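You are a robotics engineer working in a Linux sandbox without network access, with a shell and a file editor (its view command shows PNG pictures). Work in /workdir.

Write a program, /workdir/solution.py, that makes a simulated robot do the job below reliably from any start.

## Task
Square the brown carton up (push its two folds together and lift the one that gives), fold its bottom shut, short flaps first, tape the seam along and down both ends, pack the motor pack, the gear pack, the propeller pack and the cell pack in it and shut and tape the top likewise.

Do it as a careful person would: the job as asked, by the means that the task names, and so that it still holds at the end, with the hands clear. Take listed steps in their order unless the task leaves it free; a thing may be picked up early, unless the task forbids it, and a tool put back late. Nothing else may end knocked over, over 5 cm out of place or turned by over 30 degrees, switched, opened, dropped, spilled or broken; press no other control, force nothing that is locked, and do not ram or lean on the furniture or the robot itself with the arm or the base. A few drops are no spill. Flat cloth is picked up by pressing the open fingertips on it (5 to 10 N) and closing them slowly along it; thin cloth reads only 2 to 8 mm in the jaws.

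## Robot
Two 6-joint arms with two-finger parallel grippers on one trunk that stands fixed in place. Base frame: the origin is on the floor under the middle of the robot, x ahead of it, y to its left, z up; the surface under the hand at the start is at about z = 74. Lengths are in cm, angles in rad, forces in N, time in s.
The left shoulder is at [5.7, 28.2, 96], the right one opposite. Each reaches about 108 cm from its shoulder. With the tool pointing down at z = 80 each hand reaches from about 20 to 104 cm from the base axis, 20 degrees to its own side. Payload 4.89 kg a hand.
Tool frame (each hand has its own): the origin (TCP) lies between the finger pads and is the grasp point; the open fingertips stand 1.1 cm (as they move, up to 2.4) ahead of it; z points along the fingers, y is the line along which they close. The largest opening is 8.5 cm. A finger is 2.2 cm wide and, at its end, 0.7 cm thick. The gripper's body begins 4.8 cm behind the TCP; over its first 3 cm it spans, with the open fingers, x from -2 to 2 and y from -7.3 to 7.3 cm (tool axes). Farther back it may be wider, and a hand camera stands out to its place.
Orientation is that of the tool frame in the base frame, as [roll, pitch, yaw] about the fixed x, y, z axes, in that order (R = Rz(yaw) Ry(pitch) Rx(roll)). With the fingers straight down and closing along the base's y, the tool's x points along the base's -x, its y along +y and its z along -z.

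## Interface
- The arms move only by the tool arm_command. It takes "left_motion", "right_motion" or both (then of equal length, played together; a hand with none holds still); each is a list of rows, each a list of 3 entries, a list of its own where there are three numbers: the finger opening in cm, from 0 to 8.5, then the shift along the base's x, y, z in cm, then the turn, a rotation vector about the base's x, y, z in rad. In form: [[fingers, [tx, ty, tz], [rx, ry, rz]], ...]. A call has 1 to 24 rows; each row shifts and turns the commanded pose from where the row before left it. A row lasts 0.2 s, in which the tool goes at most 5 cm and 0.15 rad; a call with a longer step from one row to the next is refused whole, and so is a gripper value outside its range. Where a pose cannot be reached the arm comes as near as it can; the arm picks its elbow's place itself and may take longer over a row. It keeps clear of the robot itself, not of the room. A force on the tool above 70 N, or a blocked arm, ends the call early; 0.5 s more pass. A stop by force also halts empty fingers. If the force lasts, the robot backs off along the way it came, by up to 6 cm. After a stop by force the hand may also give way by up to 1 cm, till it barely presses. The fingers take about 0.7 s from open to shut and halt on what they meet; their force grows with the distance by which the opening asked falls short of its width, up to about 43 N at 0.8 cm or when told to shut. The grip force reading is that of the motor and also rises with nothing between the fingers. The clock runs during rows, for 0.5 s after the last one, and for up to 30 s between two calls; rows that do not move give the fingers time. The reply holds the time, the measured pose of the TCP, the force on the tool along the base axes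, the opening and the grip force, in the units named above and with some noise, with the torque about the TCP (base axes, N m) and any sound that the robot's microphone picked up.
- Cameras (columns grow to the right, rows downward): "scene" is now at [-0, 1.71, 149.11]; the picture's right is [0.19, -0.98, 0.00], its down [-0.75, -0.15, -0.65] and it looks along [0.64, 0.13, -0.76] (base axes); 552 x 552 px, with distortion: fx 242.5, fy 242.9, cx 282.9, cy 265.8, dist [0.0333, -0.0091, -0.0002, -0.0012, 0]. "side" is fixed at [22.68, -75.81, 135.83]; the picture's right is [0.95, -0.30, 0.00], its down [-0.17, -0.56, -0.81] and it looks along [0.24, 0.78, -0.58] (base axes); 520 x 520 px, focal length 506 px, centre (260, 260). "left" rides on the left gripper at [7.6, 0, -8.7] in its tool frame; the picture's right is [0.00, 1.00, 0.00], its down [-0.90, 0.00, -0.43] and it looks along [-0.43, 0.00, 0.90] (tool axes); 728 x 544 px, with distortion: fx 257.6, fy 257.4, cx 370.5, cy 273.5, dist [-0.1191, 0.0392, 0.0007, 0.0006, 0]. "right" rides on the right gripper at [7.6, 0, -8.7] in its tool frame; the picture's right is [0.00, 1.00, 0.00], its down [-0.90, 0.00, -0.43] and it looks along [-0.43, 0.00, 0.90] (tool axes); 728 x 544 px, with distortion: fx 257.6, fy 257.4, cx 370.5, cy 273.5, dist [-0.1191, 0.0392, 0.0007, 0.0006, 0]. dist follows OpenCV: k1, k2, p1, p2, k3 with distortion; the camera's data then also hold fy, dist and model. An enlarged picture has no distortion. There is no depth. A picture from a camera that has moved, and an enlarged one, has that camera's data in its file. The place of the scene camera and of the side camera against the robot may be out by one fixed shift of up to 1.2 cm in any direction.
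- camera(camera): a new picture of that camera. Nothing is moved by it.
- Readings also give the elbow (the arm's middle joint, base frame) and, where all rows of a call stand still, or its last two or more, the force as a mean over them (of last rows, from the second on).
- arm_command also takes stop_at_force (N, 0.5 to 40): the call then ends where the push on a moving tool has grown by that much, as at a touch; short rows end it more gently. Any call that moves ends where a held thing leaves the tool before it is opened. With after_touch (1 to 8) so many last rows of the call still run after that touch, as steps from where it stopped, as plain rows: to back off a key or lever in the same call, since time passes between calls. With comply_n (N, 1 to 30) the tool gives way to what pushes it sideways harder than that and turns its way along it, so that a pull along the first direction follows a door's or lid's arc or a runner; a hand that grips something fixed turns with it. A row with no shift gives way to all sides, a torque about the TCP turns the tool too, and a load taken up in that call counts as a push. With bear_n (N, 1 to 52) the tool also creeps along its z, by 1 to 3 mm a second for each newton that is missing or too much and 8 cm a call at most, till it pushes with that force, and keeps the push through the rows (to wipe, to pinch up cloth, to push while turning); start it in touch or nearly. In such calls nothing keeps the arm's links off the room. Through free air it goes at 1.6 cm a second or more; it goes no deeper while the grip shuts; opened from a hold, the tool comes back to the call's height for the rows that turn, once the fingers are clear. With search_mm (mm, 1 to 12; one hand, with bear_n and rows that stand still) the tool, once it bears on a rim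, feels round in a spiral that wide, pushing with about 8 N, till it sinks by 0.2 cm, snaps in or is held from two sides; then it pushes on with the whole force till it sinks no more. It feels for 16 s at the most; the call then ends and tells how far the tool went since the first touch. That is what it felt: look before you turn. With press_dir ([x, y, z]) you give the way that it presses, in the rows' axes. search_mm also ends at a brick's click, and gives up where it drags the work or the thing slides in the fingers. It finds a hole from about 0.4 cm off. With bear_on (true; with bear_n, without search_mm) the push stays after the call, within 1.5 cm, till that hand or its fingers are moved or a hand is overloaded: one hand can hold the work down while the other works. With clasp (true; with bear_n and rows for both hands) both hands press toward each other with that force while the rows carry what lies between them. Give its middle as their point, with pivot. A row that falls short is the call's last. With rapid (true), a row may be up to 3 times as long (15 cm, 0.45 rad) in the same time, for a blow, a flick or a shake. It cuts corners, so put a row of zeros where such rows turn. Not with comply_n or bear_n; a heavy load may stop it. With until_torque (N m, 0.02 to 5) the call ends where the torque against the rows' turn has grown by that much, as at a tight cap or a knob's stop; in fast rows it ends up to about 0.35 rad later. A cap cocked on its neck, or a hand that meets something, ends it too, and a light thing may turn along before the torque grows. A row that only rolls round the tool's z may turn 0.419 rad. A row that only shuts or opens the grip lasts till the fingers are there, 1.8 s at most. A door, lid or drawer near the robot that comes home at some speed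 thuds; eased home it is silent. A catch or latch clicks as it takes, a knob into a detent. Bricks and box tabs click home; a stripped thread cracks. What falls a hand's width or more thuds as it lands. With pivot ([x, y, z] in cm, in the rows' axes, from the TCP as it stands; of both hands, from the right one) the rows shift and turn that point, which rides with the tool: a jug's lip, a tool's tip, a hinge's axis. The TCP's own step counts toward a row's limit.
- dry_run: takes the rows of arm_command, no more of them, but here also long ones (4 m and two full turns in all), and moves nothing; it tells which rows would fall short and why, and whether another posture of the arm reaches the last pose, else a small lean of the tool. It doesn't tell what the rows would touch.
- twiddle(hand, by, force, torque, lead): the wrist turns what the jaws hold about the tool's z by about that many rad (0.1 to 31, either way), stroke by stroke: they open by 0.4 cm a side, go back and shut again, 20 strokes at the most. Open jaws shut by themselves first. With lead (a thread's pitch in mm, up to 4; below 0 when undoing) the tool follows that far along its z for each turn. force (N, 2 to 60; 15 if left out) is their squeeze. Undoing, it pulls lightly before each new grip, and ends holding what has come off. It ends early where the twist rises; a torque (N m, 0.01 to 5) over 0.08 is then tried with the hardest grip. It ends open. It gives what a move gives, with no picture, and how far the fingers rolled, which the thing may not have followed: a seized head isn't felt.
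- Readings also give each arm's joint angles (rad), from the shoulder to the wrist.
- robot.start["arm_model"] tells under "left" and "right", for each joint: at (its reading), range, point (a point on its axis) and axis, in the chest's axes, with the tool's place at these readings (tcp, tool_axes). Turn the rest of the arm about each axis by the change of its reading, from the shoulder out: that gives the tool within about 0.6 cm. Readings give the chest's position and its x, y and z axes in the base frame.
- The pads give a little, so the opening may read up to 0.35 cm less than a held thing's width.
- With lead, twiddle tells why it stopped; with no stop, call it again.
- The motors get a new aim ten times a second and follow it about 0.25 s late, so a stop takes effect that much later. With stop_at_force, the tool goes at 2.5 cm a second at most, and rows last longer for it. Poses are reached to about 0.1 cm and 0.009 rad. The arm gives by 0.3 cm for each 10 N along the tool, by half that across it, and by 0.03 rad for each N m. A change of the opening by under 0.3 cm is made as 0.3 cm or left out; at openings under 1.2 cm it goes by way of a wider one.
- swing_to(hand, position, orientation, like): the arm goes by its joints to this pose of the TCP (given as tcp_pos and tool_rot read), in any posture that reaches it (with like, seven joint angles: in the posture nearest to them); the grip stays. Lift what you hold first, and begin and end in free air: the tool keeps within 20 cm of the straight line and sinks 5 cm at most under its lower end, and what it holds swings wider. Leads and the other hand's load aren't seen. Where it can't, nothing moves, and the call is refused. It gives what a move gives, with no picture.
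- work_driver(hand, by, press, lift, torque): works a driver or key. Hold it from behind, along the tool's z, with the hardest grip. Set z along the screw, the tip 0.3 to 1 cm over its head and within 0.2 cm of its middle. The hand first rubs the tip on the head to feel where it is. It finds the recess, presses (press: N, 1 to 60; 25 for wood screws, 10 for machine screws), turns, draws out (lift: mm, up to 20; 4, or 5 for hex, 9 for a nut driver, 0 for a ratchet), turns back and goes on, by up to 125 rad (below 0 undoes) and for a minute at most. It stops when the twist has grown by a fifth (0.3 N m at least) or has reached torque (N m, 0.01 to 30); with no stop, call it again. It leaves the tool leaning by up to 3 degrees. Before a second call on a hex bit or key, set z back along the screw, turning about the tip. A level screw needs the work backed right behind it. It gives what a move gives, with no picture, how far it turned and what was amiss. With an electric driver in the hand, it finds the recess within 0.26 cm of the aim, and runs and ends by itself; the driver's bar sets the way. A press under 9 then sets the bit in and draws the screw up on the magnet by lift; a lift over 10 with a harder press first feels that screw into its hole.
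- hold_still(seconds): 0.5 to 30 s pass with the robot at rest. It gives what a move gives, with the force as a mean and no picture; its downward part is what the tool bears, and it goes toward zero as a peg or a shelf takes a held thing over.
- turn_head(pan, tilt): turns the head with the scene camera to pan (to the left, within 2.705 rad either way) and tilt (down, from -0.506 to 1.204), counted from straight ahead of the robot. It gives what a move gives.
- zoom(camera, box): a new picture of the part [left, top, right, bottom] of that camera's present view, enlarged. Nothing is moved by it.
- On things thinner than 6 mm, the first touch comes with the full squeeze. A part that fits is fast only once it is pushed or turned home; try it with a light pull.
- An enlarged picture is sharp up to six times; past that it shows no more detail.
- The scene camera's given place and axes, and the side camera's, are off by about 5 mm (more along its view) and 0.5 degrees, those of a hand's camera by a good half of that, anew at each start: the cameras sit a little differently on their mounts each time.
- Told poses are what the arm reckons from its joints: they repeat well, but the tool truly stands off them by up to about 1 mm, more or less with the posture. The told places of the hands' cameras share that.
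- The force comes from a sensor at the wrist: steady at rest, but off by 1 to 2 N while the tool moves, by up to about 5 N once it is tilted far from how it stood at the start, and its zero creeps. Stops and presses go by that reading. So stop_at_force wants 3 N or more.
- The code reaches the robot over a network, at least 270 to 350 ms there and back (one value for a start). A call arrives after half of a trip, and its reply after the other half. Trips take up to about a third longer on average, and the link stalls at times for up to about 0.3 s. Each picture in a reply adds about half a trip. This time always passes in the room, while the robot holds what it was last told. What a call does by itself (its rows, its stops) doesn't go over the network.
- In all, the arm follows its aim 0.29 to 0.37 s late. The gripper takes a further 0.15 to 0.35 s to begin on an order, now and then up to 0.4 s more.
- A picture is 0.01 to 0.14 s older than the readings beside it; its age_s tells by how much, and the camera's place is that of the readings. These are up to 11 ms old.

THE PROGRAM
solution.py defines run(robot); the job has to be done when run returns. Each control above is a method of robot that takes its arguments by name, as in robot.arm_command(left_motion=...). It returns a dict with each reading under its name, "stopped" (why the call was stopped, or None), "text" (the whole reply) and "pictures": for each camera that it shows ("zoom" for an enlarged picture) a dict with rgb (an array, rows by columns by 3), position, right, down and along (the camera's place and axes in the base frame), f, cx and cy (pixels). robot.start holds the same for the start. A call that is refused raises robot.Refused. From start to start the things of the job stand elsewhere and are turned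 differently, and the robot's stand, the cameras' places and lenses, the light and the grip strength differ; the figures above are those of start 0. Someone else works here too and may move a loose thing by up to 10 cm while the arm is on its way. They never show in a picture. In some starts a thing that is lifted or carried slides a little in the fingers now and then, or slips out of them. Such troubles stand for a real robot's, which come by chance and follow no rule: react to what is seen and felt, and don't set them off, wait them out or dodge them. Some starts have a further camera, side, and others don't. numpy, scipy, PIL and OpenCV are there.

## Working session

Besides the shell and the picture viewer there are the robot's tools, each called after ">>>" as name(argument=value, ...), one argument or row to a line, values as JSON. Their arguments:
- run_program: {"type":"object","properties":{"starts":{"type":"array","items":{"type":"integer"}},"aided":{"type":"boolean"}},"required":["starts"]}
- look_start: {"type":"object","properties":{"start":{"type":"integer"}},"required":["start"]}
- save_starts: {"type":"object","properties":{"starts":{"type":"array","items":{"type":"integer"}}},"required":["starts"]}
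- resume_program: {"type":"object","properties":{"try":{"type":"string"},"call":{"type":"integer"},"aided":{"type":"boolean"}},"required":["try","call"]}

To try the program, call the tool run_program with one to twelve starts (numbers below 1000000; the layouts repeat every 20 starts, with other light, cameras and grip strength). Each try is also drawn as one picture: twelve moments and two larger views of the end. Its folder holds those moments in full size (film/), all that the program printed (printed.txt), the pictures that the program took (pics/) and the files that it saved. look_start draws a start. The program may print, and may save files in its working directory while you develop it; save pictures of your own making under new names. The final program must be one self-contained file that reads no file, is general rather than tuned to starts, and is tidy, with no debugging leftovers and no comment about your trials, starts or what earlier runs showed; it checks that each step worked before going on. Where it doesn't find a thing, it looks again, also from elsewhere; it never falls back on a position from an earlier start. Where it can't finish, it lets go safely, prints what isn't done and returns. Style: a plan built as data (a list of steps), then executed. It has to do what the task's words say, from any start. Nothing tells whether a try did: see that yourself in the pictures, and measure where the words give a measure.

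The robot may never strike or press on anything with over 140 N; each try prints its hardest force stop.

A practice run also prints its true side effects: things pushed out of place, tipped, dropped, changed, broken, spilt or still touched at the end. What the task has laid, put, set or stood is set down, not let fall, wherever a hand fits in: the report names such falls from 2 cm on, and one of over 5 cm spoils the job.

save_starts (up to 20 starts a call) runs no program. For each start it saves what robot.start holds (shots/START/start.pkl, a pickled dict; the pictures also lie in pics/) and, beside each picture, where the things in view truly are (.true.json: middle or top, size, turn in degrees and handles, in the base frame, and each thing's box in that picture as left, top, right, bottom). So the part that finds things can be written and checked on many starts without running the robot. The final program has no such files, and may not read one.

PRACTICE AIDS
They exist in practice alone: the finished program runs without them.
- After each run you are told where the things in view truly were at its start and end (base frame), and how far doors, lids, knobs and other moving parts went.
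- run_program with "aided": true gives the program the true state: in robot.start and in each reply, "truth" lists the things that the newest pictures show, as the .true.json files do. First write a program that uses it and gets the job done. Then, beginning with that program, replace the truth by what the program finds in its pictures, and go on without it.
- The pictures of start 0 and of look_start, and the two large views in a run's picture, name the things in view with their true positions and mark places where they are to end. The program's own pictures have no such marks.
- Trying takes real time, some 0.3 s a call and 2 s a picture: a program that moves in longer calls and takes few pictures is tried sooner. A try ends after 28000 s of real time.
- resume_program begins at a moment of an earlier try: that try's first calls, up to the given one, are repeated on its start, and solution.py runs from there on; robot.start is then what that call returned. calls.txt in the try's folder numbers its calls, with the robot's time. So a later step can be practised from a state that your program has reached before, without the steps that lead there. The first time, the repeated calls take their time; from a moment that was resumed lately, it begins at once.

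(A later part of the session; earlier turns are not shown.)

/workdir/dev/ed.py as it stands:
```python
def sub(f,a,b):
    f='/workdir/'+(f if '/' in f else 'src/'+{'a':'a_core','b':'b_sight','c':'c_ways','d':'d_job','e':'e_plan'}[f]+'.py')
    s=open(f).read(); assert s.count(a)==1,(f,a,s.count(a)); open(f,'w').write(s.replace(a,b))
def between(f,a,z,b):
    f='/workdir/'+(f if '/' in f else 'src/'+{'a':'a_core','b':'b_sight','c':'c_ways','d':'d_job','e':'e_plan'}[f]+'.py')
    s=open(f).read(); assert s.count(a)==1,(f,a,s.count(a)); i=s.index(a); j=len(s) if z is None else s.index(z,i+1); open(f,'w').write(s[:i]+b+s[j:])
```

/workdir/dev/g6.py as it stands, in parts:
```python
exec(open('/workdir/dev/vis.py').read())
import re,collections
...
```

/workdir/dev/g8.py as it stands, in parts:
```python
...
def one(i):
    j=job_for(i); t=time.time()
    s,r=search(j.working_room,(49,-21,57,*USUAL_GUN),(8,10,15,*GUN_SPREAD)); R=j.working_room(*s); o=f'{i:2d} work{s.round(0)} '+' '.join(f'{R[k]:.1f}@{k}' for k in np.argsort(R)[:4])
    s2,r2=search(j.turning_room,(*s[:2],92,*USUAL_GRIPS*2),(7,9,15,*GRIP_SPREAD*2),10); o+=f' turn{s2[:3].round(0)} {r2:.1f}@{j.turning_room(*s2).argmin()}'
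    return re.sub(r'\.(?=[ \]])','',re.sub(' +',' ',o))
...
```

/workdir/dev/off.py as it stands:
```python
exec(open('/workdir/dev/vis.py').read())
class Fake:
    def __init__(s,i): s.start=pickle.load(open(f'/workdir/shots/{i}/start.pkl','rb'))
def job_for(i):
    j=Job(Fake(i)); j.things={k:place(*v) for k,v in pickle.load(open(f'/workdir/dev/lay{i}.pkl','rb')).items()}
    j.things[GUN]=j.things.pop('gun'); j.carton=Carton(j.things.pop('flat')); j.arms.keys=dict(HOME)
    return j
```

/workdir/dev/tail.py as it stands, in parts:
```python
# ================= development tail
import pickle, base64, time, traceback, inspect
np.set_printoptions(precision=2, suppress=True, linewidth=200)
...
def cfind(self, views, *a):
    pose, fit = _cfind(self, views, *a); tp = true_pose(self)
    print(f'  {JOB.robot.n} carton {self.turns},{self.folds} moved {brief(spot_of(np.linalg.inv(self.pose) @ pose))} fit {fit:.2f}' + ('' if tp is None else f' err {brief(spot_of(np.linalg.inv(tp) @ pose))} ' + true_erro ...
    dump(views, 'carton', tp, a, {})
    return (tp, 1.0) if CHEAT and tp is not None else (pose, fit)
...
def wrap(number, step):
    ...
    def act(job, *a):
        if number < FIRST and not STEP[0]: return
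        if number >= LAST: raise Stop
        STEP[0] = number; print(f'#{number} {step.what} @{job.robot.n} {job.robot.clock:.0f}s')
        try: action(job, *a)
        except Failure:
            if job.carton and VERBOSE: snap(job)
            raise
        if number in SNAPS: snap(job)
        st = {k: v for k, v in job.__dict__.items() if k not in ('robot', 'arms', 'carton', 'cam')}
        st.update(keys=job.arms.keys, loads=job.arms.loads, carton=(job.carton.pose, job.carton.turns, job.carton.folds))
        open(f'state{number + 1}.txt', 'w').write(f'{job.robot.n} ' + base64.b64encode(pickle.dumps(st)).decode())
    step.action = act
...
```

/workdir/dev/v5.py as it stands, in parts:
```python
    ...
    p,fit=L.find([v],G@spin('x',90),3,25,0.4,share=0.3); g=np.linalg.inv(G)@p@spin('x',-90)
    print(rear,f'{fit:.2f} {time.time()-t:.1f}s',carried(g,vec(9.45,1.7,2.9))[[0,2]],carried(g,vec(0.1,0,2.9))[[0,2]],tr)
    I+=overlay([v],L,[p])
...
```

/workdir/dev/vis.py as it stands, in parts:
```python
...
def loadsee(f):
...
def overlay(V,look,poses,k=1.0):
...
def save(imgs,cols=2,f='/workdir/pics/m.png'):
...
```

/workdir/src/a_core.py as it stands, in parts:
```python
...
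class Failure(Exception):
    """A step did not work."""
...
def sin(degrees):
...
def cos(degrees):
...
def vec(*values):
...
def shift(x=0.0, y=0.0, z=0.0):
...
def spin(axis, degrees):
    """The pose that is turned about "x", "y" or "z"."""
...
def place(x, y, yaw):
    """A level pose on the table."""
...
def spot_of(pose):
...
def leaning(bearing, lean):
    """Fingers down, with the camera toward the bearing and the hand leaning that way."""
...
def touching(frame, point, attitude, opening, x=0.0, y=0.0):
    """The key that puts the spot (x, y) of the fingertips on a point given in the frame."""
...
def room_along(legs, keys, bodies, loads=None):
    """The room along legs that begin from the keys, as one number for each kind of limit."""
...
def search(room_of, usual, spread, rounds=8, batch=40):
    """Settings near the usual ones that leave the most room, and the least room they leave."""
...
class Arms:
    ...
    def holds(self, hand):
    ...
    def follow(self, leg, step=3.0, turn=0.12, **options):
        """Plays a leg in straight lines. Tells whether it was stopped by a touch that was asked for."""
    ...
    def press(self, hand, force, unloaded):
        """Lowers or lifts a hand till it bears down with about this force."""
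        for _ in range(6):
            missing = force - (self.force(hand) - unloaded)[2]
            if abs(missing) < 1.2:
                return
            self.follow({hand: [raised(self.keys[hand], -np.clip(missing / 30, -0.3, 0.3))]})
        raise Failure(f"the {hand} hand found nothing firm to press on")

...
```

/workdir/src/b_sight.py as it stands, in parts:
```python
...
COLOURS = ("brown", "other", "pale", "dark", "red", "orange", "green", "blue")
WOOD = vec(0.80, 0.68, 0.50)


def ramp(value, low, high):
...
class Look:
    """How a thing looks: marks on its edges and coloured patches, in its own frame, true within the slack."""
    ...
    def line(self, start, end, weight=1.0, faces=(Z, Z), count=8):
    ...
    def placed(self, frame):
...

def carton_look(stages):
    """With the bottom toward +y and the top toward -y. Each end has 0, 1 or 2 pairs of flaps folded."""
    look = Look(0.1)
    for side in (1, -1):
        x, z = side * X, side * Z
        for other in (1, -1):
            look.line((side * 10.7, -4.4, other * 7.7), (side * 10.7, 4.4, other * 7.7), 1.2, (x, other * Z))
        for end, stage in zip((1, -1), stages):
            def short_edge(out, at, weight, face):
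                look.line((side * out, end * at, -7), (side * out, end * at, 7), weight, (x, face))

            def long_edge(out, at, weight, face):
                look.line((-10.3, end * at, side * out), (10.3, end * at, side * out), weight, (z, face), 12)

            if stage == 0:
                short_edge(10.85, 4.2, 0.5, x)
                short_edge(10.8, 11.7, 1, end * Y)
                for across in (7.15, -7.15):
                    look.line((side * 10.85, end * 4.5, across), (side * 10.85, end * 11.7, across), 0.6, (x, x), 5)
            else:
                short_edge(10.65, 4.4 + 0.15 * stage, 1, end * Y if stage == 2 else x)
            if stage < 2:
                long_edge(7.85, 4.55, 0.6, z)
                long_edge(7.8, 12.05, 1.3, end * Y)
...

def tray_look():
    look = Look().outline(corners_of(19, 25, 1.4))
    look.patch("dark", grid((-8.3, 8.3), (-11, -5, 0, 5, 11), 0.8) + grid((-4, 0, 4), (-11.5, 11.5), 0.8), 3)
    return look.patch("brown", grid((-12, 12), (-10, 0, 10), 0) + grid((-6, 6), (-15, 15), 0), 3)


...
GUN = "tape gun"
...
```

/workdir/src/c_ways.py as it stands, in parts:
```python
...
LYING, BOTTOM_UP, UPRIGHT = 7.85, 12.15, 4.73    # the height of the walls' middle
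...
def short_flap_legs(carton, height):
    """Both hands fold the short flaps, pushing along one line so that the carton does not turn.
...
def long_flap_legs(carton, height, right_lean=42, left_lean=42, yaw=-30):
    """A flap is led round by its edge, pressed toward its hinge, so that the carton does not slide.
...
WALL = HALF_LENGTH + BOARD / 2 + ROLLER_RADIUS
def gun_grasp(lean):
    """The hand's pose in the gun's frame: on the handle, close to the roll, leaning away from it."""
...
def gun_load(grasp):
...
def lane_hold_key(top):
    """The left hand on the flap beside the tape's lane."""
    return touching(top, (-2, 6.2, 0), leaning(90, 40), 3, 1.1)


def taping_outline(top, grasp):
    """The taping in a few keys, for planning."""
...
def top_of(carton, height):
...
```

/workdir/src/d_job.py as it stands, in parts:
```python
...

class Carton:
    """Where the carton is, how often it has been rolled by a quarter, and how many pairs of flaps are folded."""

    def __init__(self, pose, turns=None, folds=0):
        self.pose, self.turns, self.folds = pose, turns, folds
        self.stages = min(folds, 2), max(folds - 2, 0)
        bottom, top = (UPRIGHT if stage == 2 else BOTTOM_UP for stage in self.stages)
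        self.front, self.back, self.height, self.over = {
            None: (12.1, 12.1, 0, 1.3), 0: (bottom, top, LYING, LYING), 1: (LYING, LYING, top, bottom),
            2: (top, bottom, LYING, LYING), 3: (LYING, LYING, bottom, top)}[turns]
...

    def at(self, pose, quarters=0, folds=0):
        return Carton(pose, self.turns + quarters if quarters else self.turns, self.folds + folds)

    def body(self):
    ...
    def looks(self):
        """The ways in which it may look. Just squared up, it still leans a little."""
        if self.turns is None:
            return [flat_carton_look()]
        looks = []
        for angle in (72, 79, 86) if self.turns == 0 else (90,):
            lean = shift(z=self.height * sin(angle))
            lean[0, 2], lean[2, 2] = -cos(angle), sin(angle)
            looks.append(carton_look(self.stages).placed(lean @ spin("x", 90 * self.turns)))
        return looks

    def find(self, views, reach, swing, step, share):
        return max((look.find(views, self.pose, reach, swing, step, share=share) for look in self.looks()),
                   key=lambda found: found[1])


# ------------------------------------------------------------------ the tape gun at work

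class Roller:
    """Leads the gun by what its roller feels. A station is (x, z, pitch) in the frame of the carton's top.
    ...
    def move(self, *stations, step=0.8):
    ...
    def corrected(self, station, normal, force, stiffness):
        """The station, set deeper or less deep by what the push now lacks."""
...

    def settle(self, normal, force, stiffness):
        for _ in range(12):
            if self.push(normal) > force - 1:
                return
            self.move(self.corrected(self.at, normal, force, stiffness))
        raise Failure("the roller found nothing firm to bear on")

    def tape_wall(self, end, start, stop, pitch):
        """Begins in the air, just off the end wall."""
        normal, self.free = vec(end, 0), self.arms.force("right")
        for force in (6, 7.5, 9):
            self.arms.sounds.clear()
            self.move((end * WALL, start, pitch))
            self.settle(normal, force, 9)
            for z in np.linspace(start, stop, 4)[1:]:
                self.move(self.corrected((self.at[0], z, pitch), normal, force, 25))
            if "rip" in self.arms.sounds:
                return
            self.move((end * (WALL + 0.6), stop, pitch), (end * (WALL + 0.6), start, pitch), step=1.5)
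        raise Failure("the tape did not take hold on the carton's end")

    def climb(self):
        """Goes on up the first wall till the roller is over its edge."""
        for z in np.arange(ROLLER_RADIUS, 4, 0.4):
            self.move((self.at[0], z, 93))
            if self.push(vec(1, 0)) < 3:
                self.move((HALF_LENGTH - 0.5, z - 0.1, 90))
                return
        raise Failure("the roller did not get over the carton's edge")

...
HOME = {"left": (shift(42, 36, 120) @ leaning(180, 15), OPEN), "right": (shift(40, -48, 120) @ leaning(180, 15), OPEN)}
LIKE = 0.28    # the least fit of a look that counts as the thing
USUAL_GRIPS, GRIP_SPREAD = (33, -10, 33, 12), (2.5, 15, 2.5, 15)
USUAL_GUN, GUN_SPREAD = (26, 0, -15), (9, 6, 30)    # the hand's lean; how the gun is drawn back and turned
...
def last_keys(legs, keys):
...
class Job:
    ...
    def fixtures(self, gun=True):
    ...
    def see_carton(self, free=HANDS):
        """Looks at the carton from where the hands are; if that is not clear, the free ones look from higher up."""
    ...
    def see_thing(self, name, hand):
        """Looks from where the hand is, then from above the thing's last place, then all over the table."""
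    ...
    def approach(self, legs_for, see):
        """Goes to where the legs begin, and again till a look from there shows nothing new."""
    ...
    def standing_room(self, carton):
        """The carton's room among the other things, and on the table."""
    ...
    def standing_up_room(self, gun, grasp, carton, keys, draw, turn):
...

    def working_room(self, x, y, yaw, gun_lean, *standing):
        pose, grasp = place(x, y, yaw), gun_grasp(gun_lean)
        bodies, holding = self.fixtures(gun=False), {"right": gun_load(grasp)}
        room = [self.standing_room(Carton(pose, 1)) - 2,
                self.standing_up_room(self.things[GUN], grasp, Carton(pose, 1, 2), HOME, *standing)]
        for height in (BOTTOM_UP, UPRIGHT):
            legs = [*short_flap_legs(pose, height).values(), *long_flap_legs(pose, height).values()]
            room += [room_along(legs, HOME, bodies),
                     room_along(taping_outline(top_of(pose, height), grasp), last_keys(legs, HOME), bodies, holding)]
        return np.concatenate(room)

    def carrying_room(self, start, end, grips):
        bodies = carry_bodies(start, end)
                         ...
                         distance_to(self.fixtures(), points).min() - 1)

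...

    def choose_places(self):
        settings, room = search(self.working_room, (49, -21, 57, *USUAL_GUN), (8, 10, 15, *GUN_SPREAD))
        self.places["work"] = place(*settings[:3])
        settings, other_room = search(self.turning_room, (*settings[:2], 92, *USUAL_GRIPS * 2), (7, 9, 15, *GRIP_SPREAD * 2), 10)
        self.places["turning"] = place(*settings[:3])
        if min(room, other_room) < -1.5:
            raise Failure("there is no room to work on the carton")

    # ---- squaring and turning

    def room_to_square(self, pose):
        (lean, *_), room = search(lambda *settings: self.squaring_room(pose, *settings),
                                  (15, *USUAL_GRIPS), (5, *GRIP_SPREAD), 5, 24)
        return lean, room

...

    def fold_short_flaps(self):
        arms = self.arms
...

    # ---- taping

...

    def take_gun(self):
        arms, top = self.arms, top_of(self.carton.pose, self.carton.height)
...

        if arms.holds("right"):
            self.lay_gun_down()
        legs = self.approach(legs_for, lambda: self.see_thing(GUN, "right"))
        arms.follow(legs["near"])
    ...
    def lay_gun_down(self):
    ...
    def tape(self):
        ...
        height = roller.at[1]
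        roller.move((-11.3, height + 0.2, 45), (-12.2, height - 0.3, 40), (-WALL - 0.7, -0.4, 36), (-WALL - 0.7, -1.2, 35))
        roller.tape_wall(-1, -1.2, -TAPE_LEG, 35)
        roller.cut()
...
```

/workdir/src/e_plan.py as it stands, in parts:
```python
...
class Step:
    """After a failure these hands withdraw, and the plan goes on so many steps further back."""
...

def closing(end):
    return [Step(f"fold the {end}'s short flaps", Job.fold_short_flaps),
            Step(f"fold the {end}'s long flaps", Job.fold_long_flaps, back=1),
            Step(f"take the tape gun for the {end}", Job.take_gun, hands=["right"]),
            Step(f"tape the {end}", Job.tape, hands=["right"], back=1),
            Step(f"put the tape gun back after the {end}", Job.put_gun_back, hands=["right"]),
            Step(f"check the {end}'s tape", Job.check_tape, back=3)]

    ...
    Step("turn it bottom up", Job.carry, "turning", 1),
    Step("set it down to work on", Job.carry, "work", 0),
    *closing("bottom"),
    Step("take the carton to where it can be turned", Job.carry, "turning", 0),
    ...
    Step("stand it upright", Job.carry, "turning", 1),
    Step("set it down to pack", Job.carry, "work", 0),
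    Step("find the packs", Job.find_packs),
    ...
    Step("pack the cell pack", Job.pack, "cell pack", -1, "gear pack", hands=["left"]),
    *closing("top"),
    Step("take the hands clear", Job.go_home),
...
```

>>> resume_program(
  try="054_start1",
  call=54,
  aided=true,
)

```text
start 1: the program ran to its end; ended at 197 s after 26 calls; force stops 0; side effects: kit carton back bottom is still touched; kit carton front bottom is still touched; picture: runs/057_start1/film.png
truly, at the start (base frame, cm): brown carton middle [46.0, 1.7, 74.2], turned -75.0 degrees; motor pack middle [46.2, 23.9, 75.9], turned 111.0 degrees; brown carton inside top [42.2, 0.7, 81.8], turned -75.0 degrees; gear pack middle [54.6, 27.1, 75.7], turned 111.0 degrees; propeller pack middle [41.9, 35.1, 75.6], turned 111.0 degrees; cell pack middle [50.3, 38.3, 76.0], turned 111.0 degrees; brown carton back top flap middle [57.9, -10.7, 75.1], turned to 0.0 degrees (shut 90.0, open 0.0); brown carton back wall middle [49.8, -12.8, 75.1], turned to 178.0 degrees (shut 90.0, open 0.0); carton leaflet middle [82.0, -6.5, 87.3], turned -73.0 degrees; brown carton back bottom flap middle [41.7, -14.9, 75.1], turned to 0.0 degrees (shut 90.0, open 0.0); brown carton front top flap middle [54.1, 3.8, 74.2], turned to 0.0 degrees (shut 90.0, open 0.0); brown carton left top flap middle [53.0, 6.6, 74.8], turned to 0.0 degrees (shut 90.0, open 0.0); brown carton left wall middle [45.3, 4.6, 74.8], turned to 2.0 degrees (shut 90.0, open 0.0); brown carton front bottom flap middle [37.9, -0.4, 74.2], turned to 0.0 degrees (shut 90.0, open 0.0); brown carton left bottom flap middle [37.5, 2.6, 74.8], turned to 0.0 degrees (shut 90.0, open 0.0); packing tray middle [48.3, 31.1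, 74.7], turned 21.0 degrees
truly, at the end (base frame, cm): brown carton middle [43.7, -16.0, 86.1], turned -119.0 degrees; motor pack middle [46.2, 23.9, 75.9], turned 111.0 degrees; brown carton inside top [50.5, -19.7, 90.1], turned -119.0 degrees; gear pack middle [54.6, 27.1, 75.7], turned 111.0 degrees; propeller pack middle [41.9, 35.1, 75.6], turned 111.0 degrees; cell pack middle [50.3, 38.3, 76.0], turned 111.0 degrees; brown carton right bottom flap middle [47.1, -26.1, 90.3], turned to 89.7 degrees (shut 90.0, open 0.0); brown carton front bottom flap middle [47.1, -17.9, 90.8], turned to 89.3 degrees (shut 90.0, open 0.0); brown carton back bottom flap middle [53.5, -22.2, 90.7], turned to 90.0 degrees (shut 90.0, open 0.0); brown carton right wall middle [45.1, -29.4, 86.1], turned to 87.4 degrees (shut 90.0, open 0.0); brown carton back wall middle [56.8, -24.0, 86.1], turned to 92.6 degrees (shut 90.0, open 0.0); brown carton left bottom flap middle [53.5, -13.9, 90.3], turned to 89.7 degrees (shut 90.0, open 0.0); brown carton right top flap middle [45.1, -29.3, 78.1], turned to 0.0 degrees (shut 90.0, open 0.0); brown carton front top flap middle [43.8, -16.0, 77.8], turned to 1.9 degrees (shut 90.0, open 0.0); brown carton left wall middle [55.5, -10.7, 86.1], turned to 87.4 degrees (shut 90.0, open 0.0); brown carton back top flap middle [56.4, -23.8, 77.8], turned to 6.9 degrees (shut 90.0, open 0.0)
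truly, parts that move: brown carton back top flap turns from 90 (shut) to 0 (open) degrees: 0 at the start, 0 to 8.1 on the way, 6.9 at the end; brown carton back wall turns from 90 (shut) to 0 (open) degrees: 178 at the start, 45 to 178 on the way, 92.6 at the end; brown carton back bottom flap turns from 90 (shut) to 0 (open) degrees: 0 at the start, -13.9 to 90.3 on the way, 90 at the end; brown carton front top flap turns from 90 (shut) to 0 (open) degrees: 0 at the start, 0 to 2.5 on the way, 1.9 at the end; brown carton left top flap turns from 90 (shut) to 0 (open) degrees: 0 at the start, 0 to 0 on the way, -0 at the end; brown carton left wall turns from 90 (shut) to 0 (open) degrees: 2 at the start, 2 to 135 on the way, 87.4 at the end; brown carton front bottom flap turns from 90 (shut) to 0 (open) degrees: 0 at the start, 0 to 89.3 on the way, 89.3 at the end; brown carton left bottom flap turns from 90 (shut) to 0 (open) degrees: 0 at the start, 0 to 91 on the way, 89.7 at the end
9s travel:413 r15 l[0.5 -0.9 5.5] R[0.7 -0.2 0.2]w4.00
  68 carton 1,1 moved [-1.1 0.1 4.9] fit 0.46 err [-0.3 0.1 1.1] bw=93 lbf=91 lw=87 rbf=92 rw=87
  69 172s fold_long_flaps:first above r1 l[0.5 -0.7 5.2] R[1.0 -1.0 0.1]w4.00
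  70 178s fold_long_flaps:first r21 l[0.8 1.7 5.9] R[3.2 -4.3 2.7]w4.04
  71 180s fold_long_flaps:make room r9 L[1.2 -0.6 0.8]w7.04 r[1.6 -2.7 3.1]
  72 183s fold_long_flaps:first down r8 l[1.2 -0.8 0.9] R[1.3 1.6 8.2]w4.00
  73 189s fold_long_flaps:first down r24 L[1.1 -1.0 8.2]w7.12 r[1.1 0.4 8.4]
  74 190s fold_long_flaps:first down r3 L[1.2 -3.4 8.3]w7.08 r[0.9 2.0 8.5]
  75 192s fold_long_flaps:first down r5 l[1.2 0.2 9.3] R[1.3 -1.1 -1.3]w4.00
  76 194s press:376 r1 L[1.5 0.5 10.9]w7.12 r[1.2 -0.8 -1.7]
  77 195s press:376 r1 L[1.5 0.5 11.2]w7.16 r[1.5 -0.9 -1.4]
  78 196s press:376 r1 L[1.3 0.7 12.4]w7.16 r[1.2 -0.8 -1.5]
  80 carton 1,2 moved [0.3 -1.1 -2.2] fit 0.38 err [0.0 -0.2 -2.1] bbf=90 btf=7 bw=93 fbf=89 lbf=90 lw=87 rbf=90 rw=87
END @80 196s
```

```bash
cd /workdir && head -20 runs/057_start1/printed.txt | cut -c1-200; sed -n 55,75p runs/054_start1/calls.txt | cut -c1-250
```

```text
#6 fold the bottom's short flaps @54 139s
  55 145s travel:413 r24 L[0.7 0.1 1.1]w8.52 R[-2.5 -1.3 2.1]w0.00
  56 148s travel:413 r6 L[-0.1 0.2 0.5]w8.52 R[-2.5 -1.4 2.3]w0.00
  58 carton 1,0 moved [-0.2 -0.0 -0.2] fit 0.41 err [-0.2 0.0 1.2] bw=89 lw=91 rw=91
  59 151s fold_short_flaps:1363 r1 L[0.2 0.2 0.6]w8.52 R[-2.3 -1.6 2.6]w0.00
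  60 153s fold_short_flaps:down r3 L[0.5 0.6 0.7]w8.52 R[-2.0 -1.7 2.7]w0.00
  61 157s fold_short_flaps:fold r17 L[1.6 -1.3 3.8]w8.60 R[-2.5 1.0 9.4]w0.00
  62 160s fold_short_flaps:take over r8 L[0.8 -1.7 4.3]w8.60 r[-1.7 1.0 7.3]
  63 161s press:376 r1 L[-0.6 -2.3 5.6]w8.64 r[-1.9 1.2 6.9]
  64 162s press:376 r1 L[-0.8 -1.7 6.9]w8.64 r[-1.9 1.0 6.5]
  65 165s fold_short_flaps:take over r7 l[0.6 0.2 6.3] R[-2.1 -1.3 1.9]w0.00
#7 fold the bottom's long flaps @65 165s
  66 169s travel:413 r15 l[0.5 -0.9 5.5] R[0.7 -0.2 0.2]w4.00
  68 carton 1,1 moved [-1.1 0.1 4.9] fit 0.46 err [-0.3 0.1 1.1] bw=93 lbf=91 lw=87 rbf=92 rw=87
  69 172s fold_long_flaps:first above r1 l[0.5 -0.7 5.2] R[1.0 -1.0 0.1]w4.00
  70 178s fold_long_flaps:first r21 l[0.8 1.7 5.9] R[3.2 -4.3 2.7]w4.04
  71 180s fold_long_flaps:make room r9 L[1.2 -0.6 0.8]w7.04 r[1.6 -2.7 3.1]
  72 183s fold_long_flaps:first down r8 l[1.2 -0.8 0.9] R[1.3 1.6 8.2]w4.00
  73 189s fold_long_flaps:first down r24 L[1.1 -1.0 8.2]w7.12 r[1.1 0.4 8.4]
  74 190s fold_long_flaps:first down r3 L[1.2 -3.4 8.3]w7.08 r[0.9 2.0 8.5]
55 145.3 s arm_command
56 147.6 s arm_command
57 147.9 s camera
58 148.5 s camera
59 151.0 s arm_command
60 152.8 s arm_command
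61 157.2 s arm_command
62 159.8 s arm_command
63 161.1 s arm_command
64 162.3 s arm_command
65 163.5 s arm_command
66 164.8 s arm_command
67 166.0 s arm_command
68 167.4 s arm_command
69 167.7 s zoom
70 169.1 s arm_command
71 170.7 s arm_command
72 173.1 s arm_command
73 176.6 s arm_command
74 176.9 s camera
75 177.5 s camera
```

```bash
cd /workdir && cat > /tmp/p1.py <<'EOF'
exec(open('/workdir/dev/ed.py').read())
sub('a','''        raise Failure(f"the {hand} hand found nothing firm to press on")''','''        if missing > 0.65 * force:
            raise Failure(f"the {hand} hand found nothing to press on")''')
# loose flaps
sub('b','''"""With the bottom toward +y and the top toward -y. Each end has 0, 1 or 2 pairs of flaps folded."""''',
 '''"""With the bottom toward +y and the top toward -y. Each end has 0, 1 or 2 pairs of flaps folded, or is AJAR."""''')
sub('b','''            if stage == 0:
                short_edge(10.85, 4.2, 0.5, x)''','''            if stage == AJAR:
                short_edge(10.7, 4.35, 1, x)
                long_edge(7.8, 4.6, 0.8, z)
                continue
            if stage == 0:
                short_edge(10.85, 4.2, 0.5, x)''')
sub('b','''WOOD = vec(0.80, 0.68, 0.50)
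''','''WOOD = vec(0.80, 0.68, 0.50)
AJAR = 0.5    # an end of the carton whose flaps have been bent and have sprung back part way
''')
sub('d','''    def at(self, pose, quarters=0, folds=0):
        return Carton(pose, self.turns + quarters if quarters else self.turns, self.folds + folds)
''','''    def at(self, pose, quarters=0):
        return Carton(pose, self.turns + quarters if quarters else self.turns, self.folds)

    def folded(self, folds):
        return Carton(self.pose, self.turns, folds)
''')
EOF
python3 /tmp/p1.py && cat > dev/i1.py <<'EOF'
exec(open('/workdir/dev/vis.py').read())
for run,ns in (('054_start0',(87,90,97,100)),('054_start1',(75,78,85,88)),('054_start6',(73,76,110,113)),('054_start7',(73,76,83))):
    for n in ns:
        f=glob.glob(f'/workdir/runs/{run}/see{n:03d}.pkl')
        if not f: continue
        d=loadsee(f[0]); pose,turns,folds=d['carton']; c=Carton(pose,turns,AJAR); t=time.time()
        p,fit=c.find(d['V'],*d['args']); print(run,n,d['args'],f'{fit:.2f}',spot_of(np.linalg.inv(d['true'])@p),f'{time.time()-t:.1f}s')
EOF
python3 dev/i1.py
```

```text
054_start0 87 (6, 15, 1.0, 0.15) 0.32 [-0.37 -0.89 -4.73] 0.6s
054_start0 90 (14, 45, 1.2, 0.25) 0.22 [ 0.17  0.82 -2.44] 0.7s
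054_start0 97 (6, 15, 1.0, 0.15) 0.33 [-0.4  -1.01 -4.88] 0.5s
054_start0 100 (14, 45, 1.2, 0.25) 0.23 [ 0.17  0.82 -2.25] 0.7s
054_start1 75 (6, 15, 1.0, 0.15) 0.36 [-0.25 -0.64 -3.61] 0.5s
054_start1 78 (14, 45, 1.2, 0.25) 0.36 [-0.24  0.67 -3.02] 0.7s
054_start1 85 (6, 15, 1.0, 0.15) 0.36 [-0.28 -0.67 -3.77] 0.5s
054_start1 88 (14, 45, 1.2, 0.25) 0.39 [-0.2   0.67 -3.21] 0.7s
054_start6 73 (6, 15, 1.0, 0.15) 0.35 [-0.34 -0.71 -2.83] 0.5s
054_start6 76 (14, 45, 1.2, 0.25) 0.47 [-0.18  0.25 -1.86] 0.7s
054_start6 110 (6, 15, 1.0, 0.15) 0.42 [-0.28 -0.7  -3.01] 0.5s
054_start6 113 (6, 15, 1.0, 0.15) 0.44 [-0.32 -0.7  -3.01] 0.5s
054_start7 73 (6, 15, 1.0, 0.15) 0.34 [-0.29 -0.56 -3.14] 0.5s
054_start7 76 (14, 45, 1.2, 0.25) 0.26 [-0.01  0.29 -0.76] 0.6s
054_start7 83 (6, 15, 1.0, 0.15) 0.34 [-0.26 -0.5  -2.83] 0.5s
```

```bash
cd /workdir && cat > dev/i2.py <<'EOF'
exec(open('/workdir/dev/vis.py').read())
ims=[]
for run,n in (('054_start0',87),('054_start1',78)):
    d=loadsee(f'/workdir/runs/{run}/see{n:03d}.pkl'); pose,turns,folds=d['carton']; c=Carton(pose,turns,AJAR)
    p,fit=c.find(d['V'],*d['args']); ims+=overlay(d['V'],c.looks()[0],[p,d['true']])
save(ims)
EOF
python3 dev/i2.py
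```

```text
(no output)
```

View /workdir/pics/m.png

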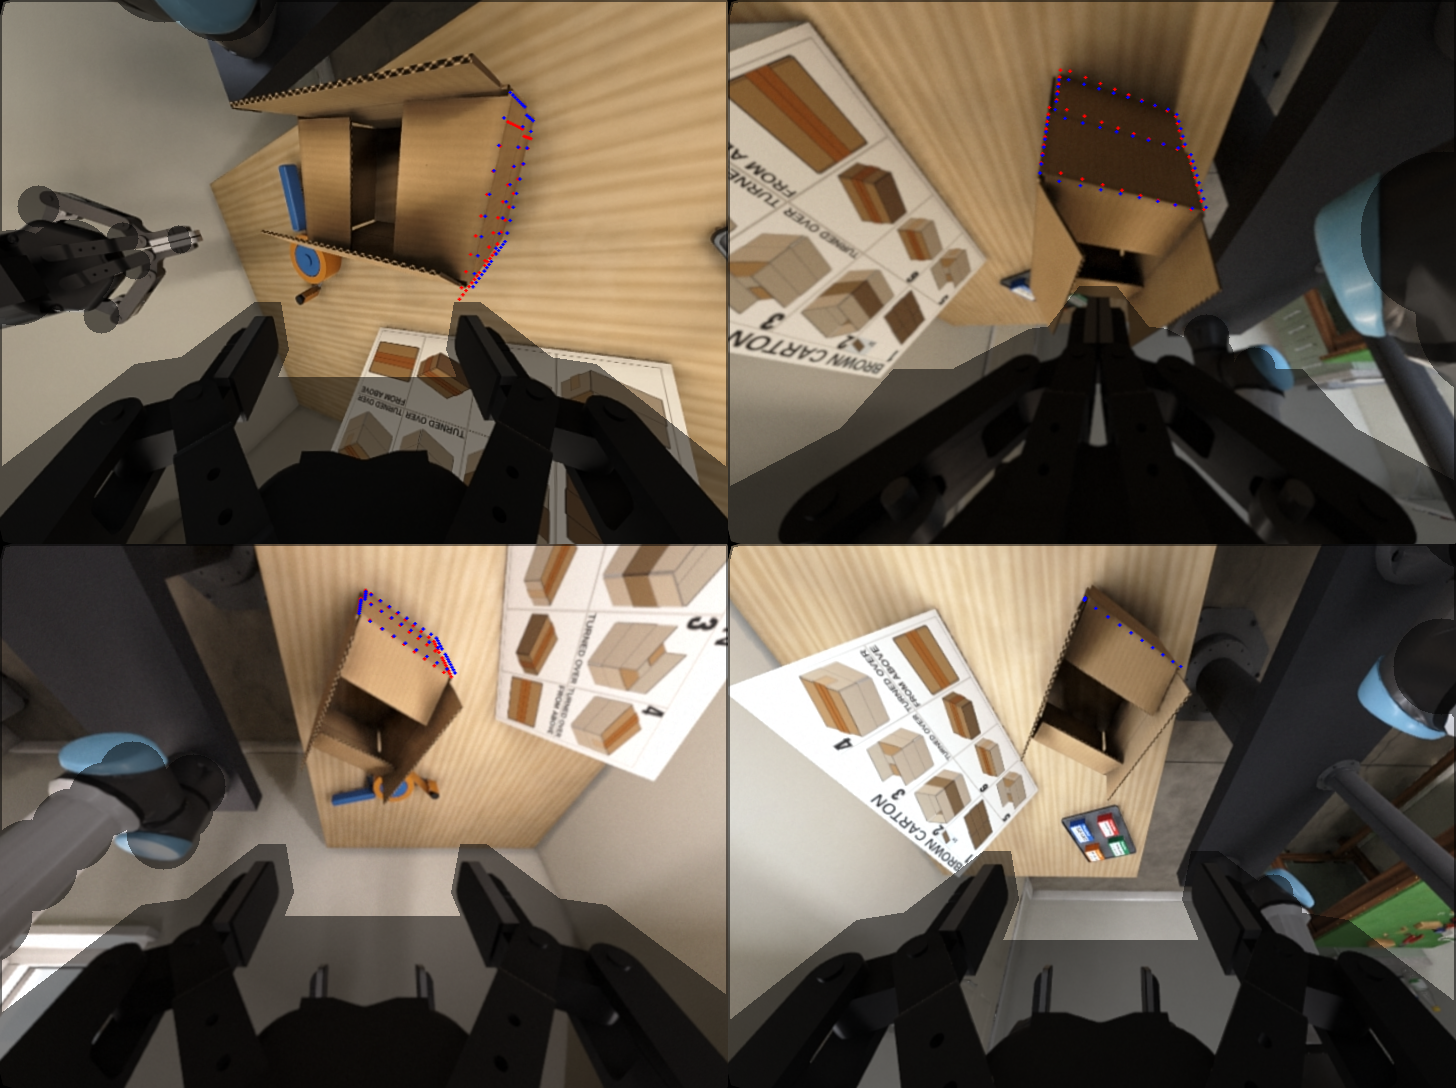

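```bash
cd /workdir && cat > /tmp/p1.py <<'EOF'
exec(open('/workdir/dev/ed.py').read())
between('b','def carton_look(stages):','def tray_look','''def carton_look(stages, bends=(0, 0, 0)):
    """With the bottom toward +y and the top toward -y. Each end has 0, 1 or 2 pairs of flaps folded.

    At an end that is AJAR, the short flaps, the first long one and the second have these bends.
    """
    look = Look(0.1)
    for side in (1, -1):
        x, z = side * X, side * Z
        for other in (1, -1):
            look.line((side * 10.7, -4.4, other * 7.7), (side * 10.7, 4.4, other * 7.7), 1.2, (x, other * Z))
        for end, stage in zip((1, -1), stages):
            def short_edge(out, at, weight, face):
                look.line((side * out, end * at, -7), (side * out, end * at, 7), weight, (x, face))

            def long_edge(out, at, weight, face):
                look.line((-10.3, end * at, side * out), (10.3, end * at, side * out), weight, (z, face), 12)

            short, long = (bends[0], bends[1 if side == end else 2]) if stage == AJAR else (0, 0)
            if stage < 1:
                out, at = 10.8 - 7.5 * sin(short), 4.2 + 7.5 * cos(short)
                short_edge(10.85, 4.2, 0.5, x)
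                short_edge(out, at, 1, end * Y)
                for across in (7.15, -7.15):
                    look.line((side * 10.85, end * 4.5, across), (side * out, end * at, across), 0.6, (x, x), 5)
            else:
                short_edge(10.65, 4.4 + 0.15 * stage, 1, end * Y if stage == 2 else x)
            if stage < 2:
                out, at = 7.8 - 7.5 * sin(long), 4.55 + 7.5 * cos(long)
                long_edge(7.85, 4.55, 0.6, z)
                long_edge(out, at, 1.3, end * Y)
                for along in (10.4, -10.4):
                    look.line((along, end * 4.8, side * 7.85), (along, end * at, side * out), 0.6, (z, z), 5)
            else:
                long_edge(7.75, 4.8, 1.5, end * Y)
    return look


''')
between('d','        looks = []\n','    def find(self','''        looks = []
        for angle in (72, 79, 86) if self.turns == 0 else (90,):
            lean = shift(z=self.height * sin(angle))
            lean[0, 2], lean[2, 2] = -cos(angle), sin(angle)
            for bends in SPRUNG_BACK if AJAR in self.stages else SPRUNG_BACK[:1]:
                looks.append(carton_look(self.stages, bends).placed(lean @ spin("x", 90 * self.turns)))
        return looks

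''')
sub('d','''class Carton:
''','''SPRUNG_BACK = [(0, 0, 0), (28, 0, 0), (55, 0, 0), (84, 0, 0), (55, 27, 0), (84, 27, 0), (55, 27, 27), (84, 27, 27)]


class Carton:
''')
EOF
python3 /tmp/p1.py && python3 dev/i1.py
```

```text
054_start0 87 (6, 15, 1.0, 0.15) 0.23 [0.23 0.02 1.32] 5.0s
054_start0 90 (14, 45, 1.2, 0.25) 0.20 [ 0.24  0.59 -0.38] 5.8s
054_start0 97 (6, 15, 1.0, 0.15) 0.23 [ 0.26 -0.04  1.15] 4.3s
054_start0 100 (14, 45, 1.2, 0.25) 0.21 [0.2  0.56 0.02] 5.8s
054_start1 75 (6, 15, 1.0, 0.15) 0.30 [-0.46 -0.05 -0.09] 4.5s
054_start1 78 (14, 45, 1.2, 0.25) 0.30 [-0.31  0.04 -0.16] 6.9s
054_start1 85 (6, 15, 1.0, 0.15) 0.30 [-0.15 -0.34 -0.9 ] 5.1s
054_start1 88 (14, 45, 1.2, 0.25) 0.32 [-0.31  0.04  0.04] 7.2s
054_start6 73 (6, 15, 1.0, 0.15) 0.31 [ 0.12 -0.01  0.94] 5.0s
054_start6 76 (14, 45, 1.2, 0.25) 0.37 [-0.21  0.06 -1.82] 7.6s
054_start6 110 (6, 15, 1.0, 0.15) 0.28 [ 0.21 -0.04  1.08] 5.2s
054_start6 113 (6, 15, 1.0, 0.15) 0.27 [-0.35 -0.79 -3.32] 5.0s
054_start7 73 (6, 15, 1.0, 0.15) 0.21 [-0.26 -0.44 -2.27] 4.6s
054_start7 76 (14, 45, 1.2, 0.25) 0.30 [-0.13  0.03 -0.94] 6.1s
054_start7 83 (6, 15, 1.0, 0.15) 0.22 [-0.32 -0.34 -1.61] 4.3s
```

```bash
cd /workdir && cat > /tmp/p1.py <<'EOF'
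exec(open('/workdir/dev/ed.py').read())
between('d','    def find(self, views, reach','\n\n# ------------------------------------------------------------------ the tape gun','''    def find(self, views, reach, swing, step, share):
        """Flaps that are ajar are only guessed at, so less is asked of the fit then."""
        pose, fit = max((look.find(views, self.pose, reach, swing, step, share=share) for look in self.looks()),
                        key=lambda found: found[1])
        return pose, fit + 0.08 * (AJAR in self.stages)
''')
# places
between('d','    def working_room(self','    def carrying_room','''    def working_room(self, height, x, y, yaw, gun_lean, *standing):
        pose, grasp = place(x, y, yaw), gun_grasp(gun_lean)
        crept = pose @ CREEP if height == BOTTOM_UP else pose
        bodies, holding = self.fixtures(gun=False), {"right": gun_load(grasp)}
        legs = [*short_flap_legs(pose, height).values(), *long_flap_legs(crept, height).values()]
        return np.concatenate([self.standing_room(Carton(pose, 1)) - 2,
                               self.standing_up_room(self.things[GUN], grasp, Carton(pose, 1, 2), HOME, *standing),
                               room_along(legs, HOME, bodies),
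                               room_along(taping_outline(top_of(crept, height), grasp), last_keys(legs, HOME), bodies, holding)])

''')
between('d','    def choose_places(self):','    # ---- squaring and turning','''    def choose_places(self):
        rooms = []
        for name, height, yaw in (("bottom", BOTTOM_UP, 52), ("top", UPRIGHT, 57)):
            settings, room = search(lambda *settings: self.working_room(height, *settings),
                                    (49, -21, yaw, *USUAL_GUN), (8, 10, 15, *GUN_SPREAD))
            self.places[name] = place(*settings[:3])
            rooms.append(room)
        settings, room = search(self.turning_room, (*settings[:2], 92, *USUAL_GRIPS * 2), (7, 9, 15, *GRIP_SPREAD * 2), 10)
        self.places["turning"] = place(*settings[:3])
        if min(room, *rooms) < -1.5:
            raise Failure("there is no room to work on the carton")

''')
sub('d','''USUAL_GRIPS, GRIP''','''CREEP = shift(-1) @ spin("z", 5)    # how the empty carton gives way while its short flaps are folded
USUAL_GRIPS, GRIP''')
between('d','    def fold_short_flaps(self):','    # ---- taping','''    def fold_short_flaps(self, folds):
        """So many pairs of flaps stay folded from before."""
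        arms = self.arms
        if self.carton.folds > folds:
            self.carton = self.carton.folded(folds + AJAR)
        legs = self.approach(lambda: short_flap_legs(self.carton.pose, self.carton.height), self.see_carton)
        arms.follow(legs["above"])
        unloaded = arms.force("left")
        self.carton = self.carton.folded(folds + 1)
        for name, step in (("down", 2.5), ("fold", 0.9), ("take over", 1.0)):
            arms.follow(legs[name], step)
        arms.press("left", 7, unloaded)
        arms.follow(legs["leave"])

    def fold_long_flaps(self):
        arms = self.arms
        legs = self.approach(lambda: long_flap_legs(self.carton.pose, self.carton.height), lambda: self.see_carton(["right"]))
        for name, step in (("first above", 3), ("first", 0.7), ("make room", 3), ("first down", 0.8)):
            arms.follow(legs[name], step)
        self.unloaded = arms.force("left")
        arms.follow(legs["second"], 0.8)
        arms.follow(legs["leave"])
        arms.press("left", 12, self.unloaded)
        self.carton = self.carton.folded(self.carton.folds + 1)
        self.see_carton(["right"])

''')
sub('e','''def closing(end):
    return [Step(f"fold the {end}'s short flaps", Job.fold_short_flaps),''','''def closing(end, folds):
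    return [Step(f"fold the {end}'s short flaps", Job.fold_short_flaps, folds),''')
sub('e','*closing("bottom"),','*closing("bottom", 0),'); sub('e','*closing("top"),','*closing("top", 2),')
sub('e','on", Job.carry, "work", 0)','on", Job.carry, "bottom", 0)'); sub('e','pack", Job.carry, "work", 0)','pack", Job.carry, "top", 0)')
# last wall
between('d','    def settle(self, normal','    def climb','''    def settle(self, normal, force, stiffness):
        """Goes deeper till the push is there, or till a fair push grows no more because the carton gives way."""
        last = -math.inf
        for _ in range(12):
            push = self.push(normal)
            if push > force - 1 or 3.5 < push < last + 0.2:
                return
            self.move(self.corrected(self.at, normal, force, stiffness))
            last = push
        raise Failure("the roller found nothing firm to bear on")

    def tape_wall(self, end, start, stop, pitch):
        """Begins in the air, off the end wall."""
        normal, self.free = vec(end, 0), self.arms.force("right")
        for force in (6, 7.5, 9):
            self.arms.sounds.clear()
            self.move((end * (WALL + 0.3), start, pitch))
            self.settle(normal, force, 9)
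            for z in np.linspace(start, stop, 4)[1:]:
                self.move(self.corrected((self.at[0], z, pitch), normal, force, 25))
            if "rip" in self.arms.sounds:
                return
            self.move((end * (WALL + 1), stop, pitch), (end * (WALL + 1), start, pitch), step=1.5)
        raise Failure("the tape did not take hold on the carton's end")

''')
sub('d','''        roller.move((-11.3, height + 0.2, 45), (-12.2, height - 0.3, 40), (-WALL - 0.7, -0.4, 36), (-WALL - 0.7, -1.2, 35))
''','''        arms.press("left", 13, self.unloaded)
        roller.move((-11.3, height + 0.2, 45), (-12.4, height - 0.1, 40), (-WALL - 1.4, 0.2, 36), (-WALL - 1.4, -1.2, 35))
''')
sub('c','touching(top, (-2, 6.2, 0), leaning(90, 40), 3, 1.1)','touching(top, (-3, 6.2, 0), leaning(90, 40), 6, 1.1)')
sub('d','''        if arms.holds("right"):
            self.lay_gun_down()
        legs = self.approach(legs_for, lambda: self.see_thing(GUN, "right"))''','''        legs = self.approach(legs_for, lambda: self.see_thing(GUN, "right"))''')
sub('d','''    def take_gun(self):''','''    def see_seam(self):
        if self.arms.holds("right"):
            self.lay_gun_down()
        self.see_carton(["right"])

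    def take_gun(self):''')
sub('d','''        self.carton = self.carton.folded(self.carton.folds + 1)
        self.see_carton(["right"])
''','''        self.carton = self.carton.folded(self.carton.folds + 1)
''')
sub('e','''            Step(f"take the tape gun for the {end}", Job.take_gun, hands=["right"]),
            Step(f"tape the {end}", Job.tape, hands=["right"], back=1),''','''            Step(f"see where the {end}'s seam lies", Job.see_seam, hands=["right"]),
            Step(f"take the tape gun for the {end}", Job.take_gun, hands=["right"], back=1),
            Step(f"tape the {end}", Job.tape, hands=["right"], back=2),''')
sub('e','Job.check_tape, back=3','Job.check_tape, back=4')
sub('dev/g8.py','''    s,r=search(j.working_room,(49,-21,57,*USUAL_GUN),(8,10,15,*GUN_SPREAD)); R=j.working_room(*s); o=f'{i:2d} work{s.round(0)} '+' '.join(f'{R[k]:.1f}@{k}' for k in np.argsort(R)[:4])''',
'''    o=f'{i:2d}'
    for h,yaw in ((BOTTOM_UP,52),(UPRIGHT,57)):
        s,r=search(lambda *s:j.working_room(h,*s),(49,-21,yaw,*USUAL_GUN),(8,10,15,*GUN_SPREAD)); R=j.working_room(h,*s); o+=f' {s[:4].round(0)} '+' '.join(f'{R[k]:.1f}@{k}' for k in np.argsort(R)[:2])''')
EOF
python3 /tmp/p1.py && cat dev/g2.py && time python3 dev/g8.py
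```

```text
Traceback (most recent call last):
  File "/tmp/p1.py", line 33, in <module>
    sub('d','''USUAL_GRIPS, GRIP''','''CREEP = shift(-1) @ spin("z", 5)    # how the empty carton gives way while its short flaps are folded
    ~~~^^^^^^^^^^^^^^^^^^^^^^^^^^^^^^^^^^^^^^^^^^^^^^^^^^^^^^^^^^^^^^^^^^^^^^^^^^^^^^^^^^^^^^^^^^^^^^^^^^^^^^^^^^^^^^^^^^^^^^^^^^^^^^^^^^^^^
  File "<string>", line 3, in sub
AssertionError: ('/workdir/src/d_job.py', 'USUAL_GRIPS, GRIP', 2)
```

```bash
cd /workdir && python3 - <<'EOF'
s=open('/tmp/p1.py').read()
i=s.index("sub('d','''USUAL_GRIPS, GRIP")
s="exec(open('/workdir/dev/ed.py').read())\n"+s[i:].replace("'''USUAL_GRIPS, GRIP'''","'''USUAL_GRIPS, GRIP_SPREAD = '''").replace("USUAL_GRIPS, GRIP''')","USUAL_GRIPS, GRIP_SPREAD = ''')")
open('/tmp/p1.py','w').write(s)
EOF
python3 /tmp/p1.py && cat dev/g2.py && time python3 dev/g8.py
```

```text
exec(open('/workdir/dev/vis.py').read())
pose=place(51,-22.5,57); top=top_of(pose,UPRIGHT); G=gun_grasp(25)
L0=long_flap_legs(pose,UPRIGHT)['second']['left'][-1]
def gap(lk,st):
    rk=taping_key(top,G,*st)
    a=balls_of('left',joints_for('left',lk[0][None]),vec(lk[1]),NO_LOAD); b=balls_of('right',joints_for('right',rk[0][None]),vec(2.2),gun_load(G))
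    return gaps(*a,*b)[0]
def path(keys):
    out=[]
    for a,b in zip(keys,keys[1:]):
        by,t=difference(a[0],b[0]); out+=[(moved(a[0],by*s,t*s),w) for s in np.linspace(0,1,6) for w in {a[1],b[1]}]
    return out
for hold in (lane_hold_key(top),touching(top,(-2,6.4,0),leaning(90,40),3,1.1),touching(top,(-4,6.4,0),leaning(90,40),3,1.1)):
  for st in ((5,1.2,70),(5,1.2,88),(6,1.2,88),(6.5,1.2,80),(6.5,1.2,90),(7,1.2,88)):
    print(st, round(gap(L0,st),1), round(min(gap(k,st) for k in path([L0,raised(L0,2.5),raised(hold,2.5),hold])),1))
  print([round(gap(hold,st),1) for st in ((2,1.2,70),(-1,1.2,70),(-4,1.2,67),(-7,1.2,57),(-9.8,1.2,47))])
 0 [ 45 -14 56 8] 1.3@2 2.2@5 [ 41 -16 69 8] 1.3@2 2.2@5 turn[ 49 -22 97] 0.8@22
 1 [ 50 -19 52 20] 2.2@5 2.4@15 [ 50 -18 59 21] 2.2@5 2.4@15 turn[ 55 -14 107] 3.5@18
 2 [ 52 -15 56 44] -18.7@2 -10.1@1 [ 52 -15 61 44] -18.7@2 -10.5@1 turn[ 66 -16 95] -3.0@3
 3 [ 53 -20 49 26] 2.2@5 2.4@15 [ 53 -20 55 25] 2.2@5 2.4@15 turn[ 59 -16 100] 2.8@18
 4 [ 51 -19 53 27] 2.2@5 2.4@15 [ 51 -17 59 29] 2.2@5 2.4@15 turn[ 53 -13 99] 2.0@22
 5 [ 52 -22 49 22] 2.2@5 2.4@15 [ 51 -23 55 25] 2.2@5 2.4@15 turn[ 55 -25 94] 2.7@18
 6 [ 55 -27 49 32] 1.4@1 1.4@0 [ 56 -30 52 26] 2.2@5 2.4@15 turn[ 60 -32 87] 2.6@18
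 7 [ 44 -19 57 19] 1.2@0 1.7@11 [ 41 -20 63 21] 0.8@22 1.7@2 turn[ 48 -29 87] -1.0@22
 8 [ 52 -20 50 29] 2.2@5 2.4@15 [ 52 -23 55 27] 2.2@5 2.4@15 turn[ 54 -22 90] 2.6@18
 9 [ 51 -23 50 27] 2.2@5 2.4@15 [ 50 -24 54 27] 2.2@5 2.4@15 turn[ 53 -23 96] 2.7@18
10 [ 54 -21 48 30] 2.2@5 2.4@15 [ 55 -20 54 29] 2.2@5 2.4@15 turn[ 58 -19 97] 3.1@18
11 [ 48 -19 58 27] 1.7@0 2.2@5 [ 48 -24 57 29] 1.8@1 2.2@0 turn[ 50 -27 87] 2.3@20
12 [ 51 -26 47 32] 2.2@5 2.4@15 [ 52 -30 48 26] 2.2@5 2.4@15 turn[ 55 -26 89] 1.1@18
13 [ 49 -19 51 14] 2.2@5 2.3@2 [ 46 -23 58 13] 2.2@5 2.4@15 turn[ 54 -23 96] 2.7@18
14 [ 51 -27 48 25] 2.2@5 2.4@15 [ 53 -29 51 23] 2.2@5 2.4@15 turn[ 60 -28 97] 2.6@18
15 [ 51 -24 49 26] 2.2@5 2.4@15 [ 53 -26 50 25] 2.2@5 2.4@15 turn[ 55 -26 94] 2.9@18
16 [ 52 -18 51 25] 2.2@5 2.4@15 [ 52 -18 57 26] 2.2@5 2.4@15 turn[ 56 -12 113] 1.6@22
17 [ 50 -20 53 24] 2.2@5 2.4@15 [ 50 -21 58 27] 2.2@5 2.4@15 turn[ 53 -22 89] 2.4@22
18 [ 44 -19 58 29] 2.2@5 2.3@11 [ 43 -21 60 30] 2.2@5 2.4@15 turn[ 47 -29 89] 1.4@22
19 [ 51 -19 51 17] 2.2@5 2.4@15 [ 50 -17 60 18] 2.2@5 2.4@15 turn[ 55 -15 104] 2.8@18
real	1m7.997s
user	2m13.421s
sys	0m0.354s
```

```bash
cd /workdir && sed -i 's/^for hold in .*/for hold in (lane_hold_key(top),touching(top,(-4,6.2,0),leaning(90,40),6,1.1),touching(top,(-2,6.2,0),leaning(90,40),3,1.1)):/; s/for st in ((5,1.2,70).*/for st in ((6,1.2,86),):/' dev/g2.py && sed -i 's/((2,1.2,70),/((4,1.2,79),(2,1.2,73),/' dev/g2.py && python3 dev/g2.py; sed -i "s/open(f'state{number + 1}.txt', 'w')/open(f'state{number + 1}' + ('_%d' % job.robot.n if os.path.exists(f'state{number + 1}.txt') else '') + '.txt', 'w')/; s/^import pickle, base64/import os, pickle, base64/" dev/tail.py; grep -n "state{" dev/tail.py
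```

```text
(6, 1.2, 86) 2.5 2.5
[np.float64(3.9), np.float64(3.0), np.float64(2.6), np.float64(3.2), np.float64(2.6), np.float64(3.3)]
(6, 1.2, 86) 2.5 2.5
[np.float64(4.6), np.float64(3.4), np.float64(2.6), np.float64(3.1), np.float64(2.6), np.float64(2.9)]
(6, 1.2, 86) 2.5 2.5
[np.float64(4.5), np.float64(3.5), np.float64(2.9), np.float64(2.9), np.float64(3.4), np.float64(5.0)]
111:        open(f'state{number + 1}' + ('_%d' % job.robot.n if os.path.exists(f'state{number + 1}.txt') else '') + '.txt', 'w').write(f'{job.robot.n} ' + base64.b64encode(pickle.dumps(st)).decode())
```

```bash
cd /workdir && python3 dev/build.py dev v=1 snaps=8,26
```

```text
(no output)
```

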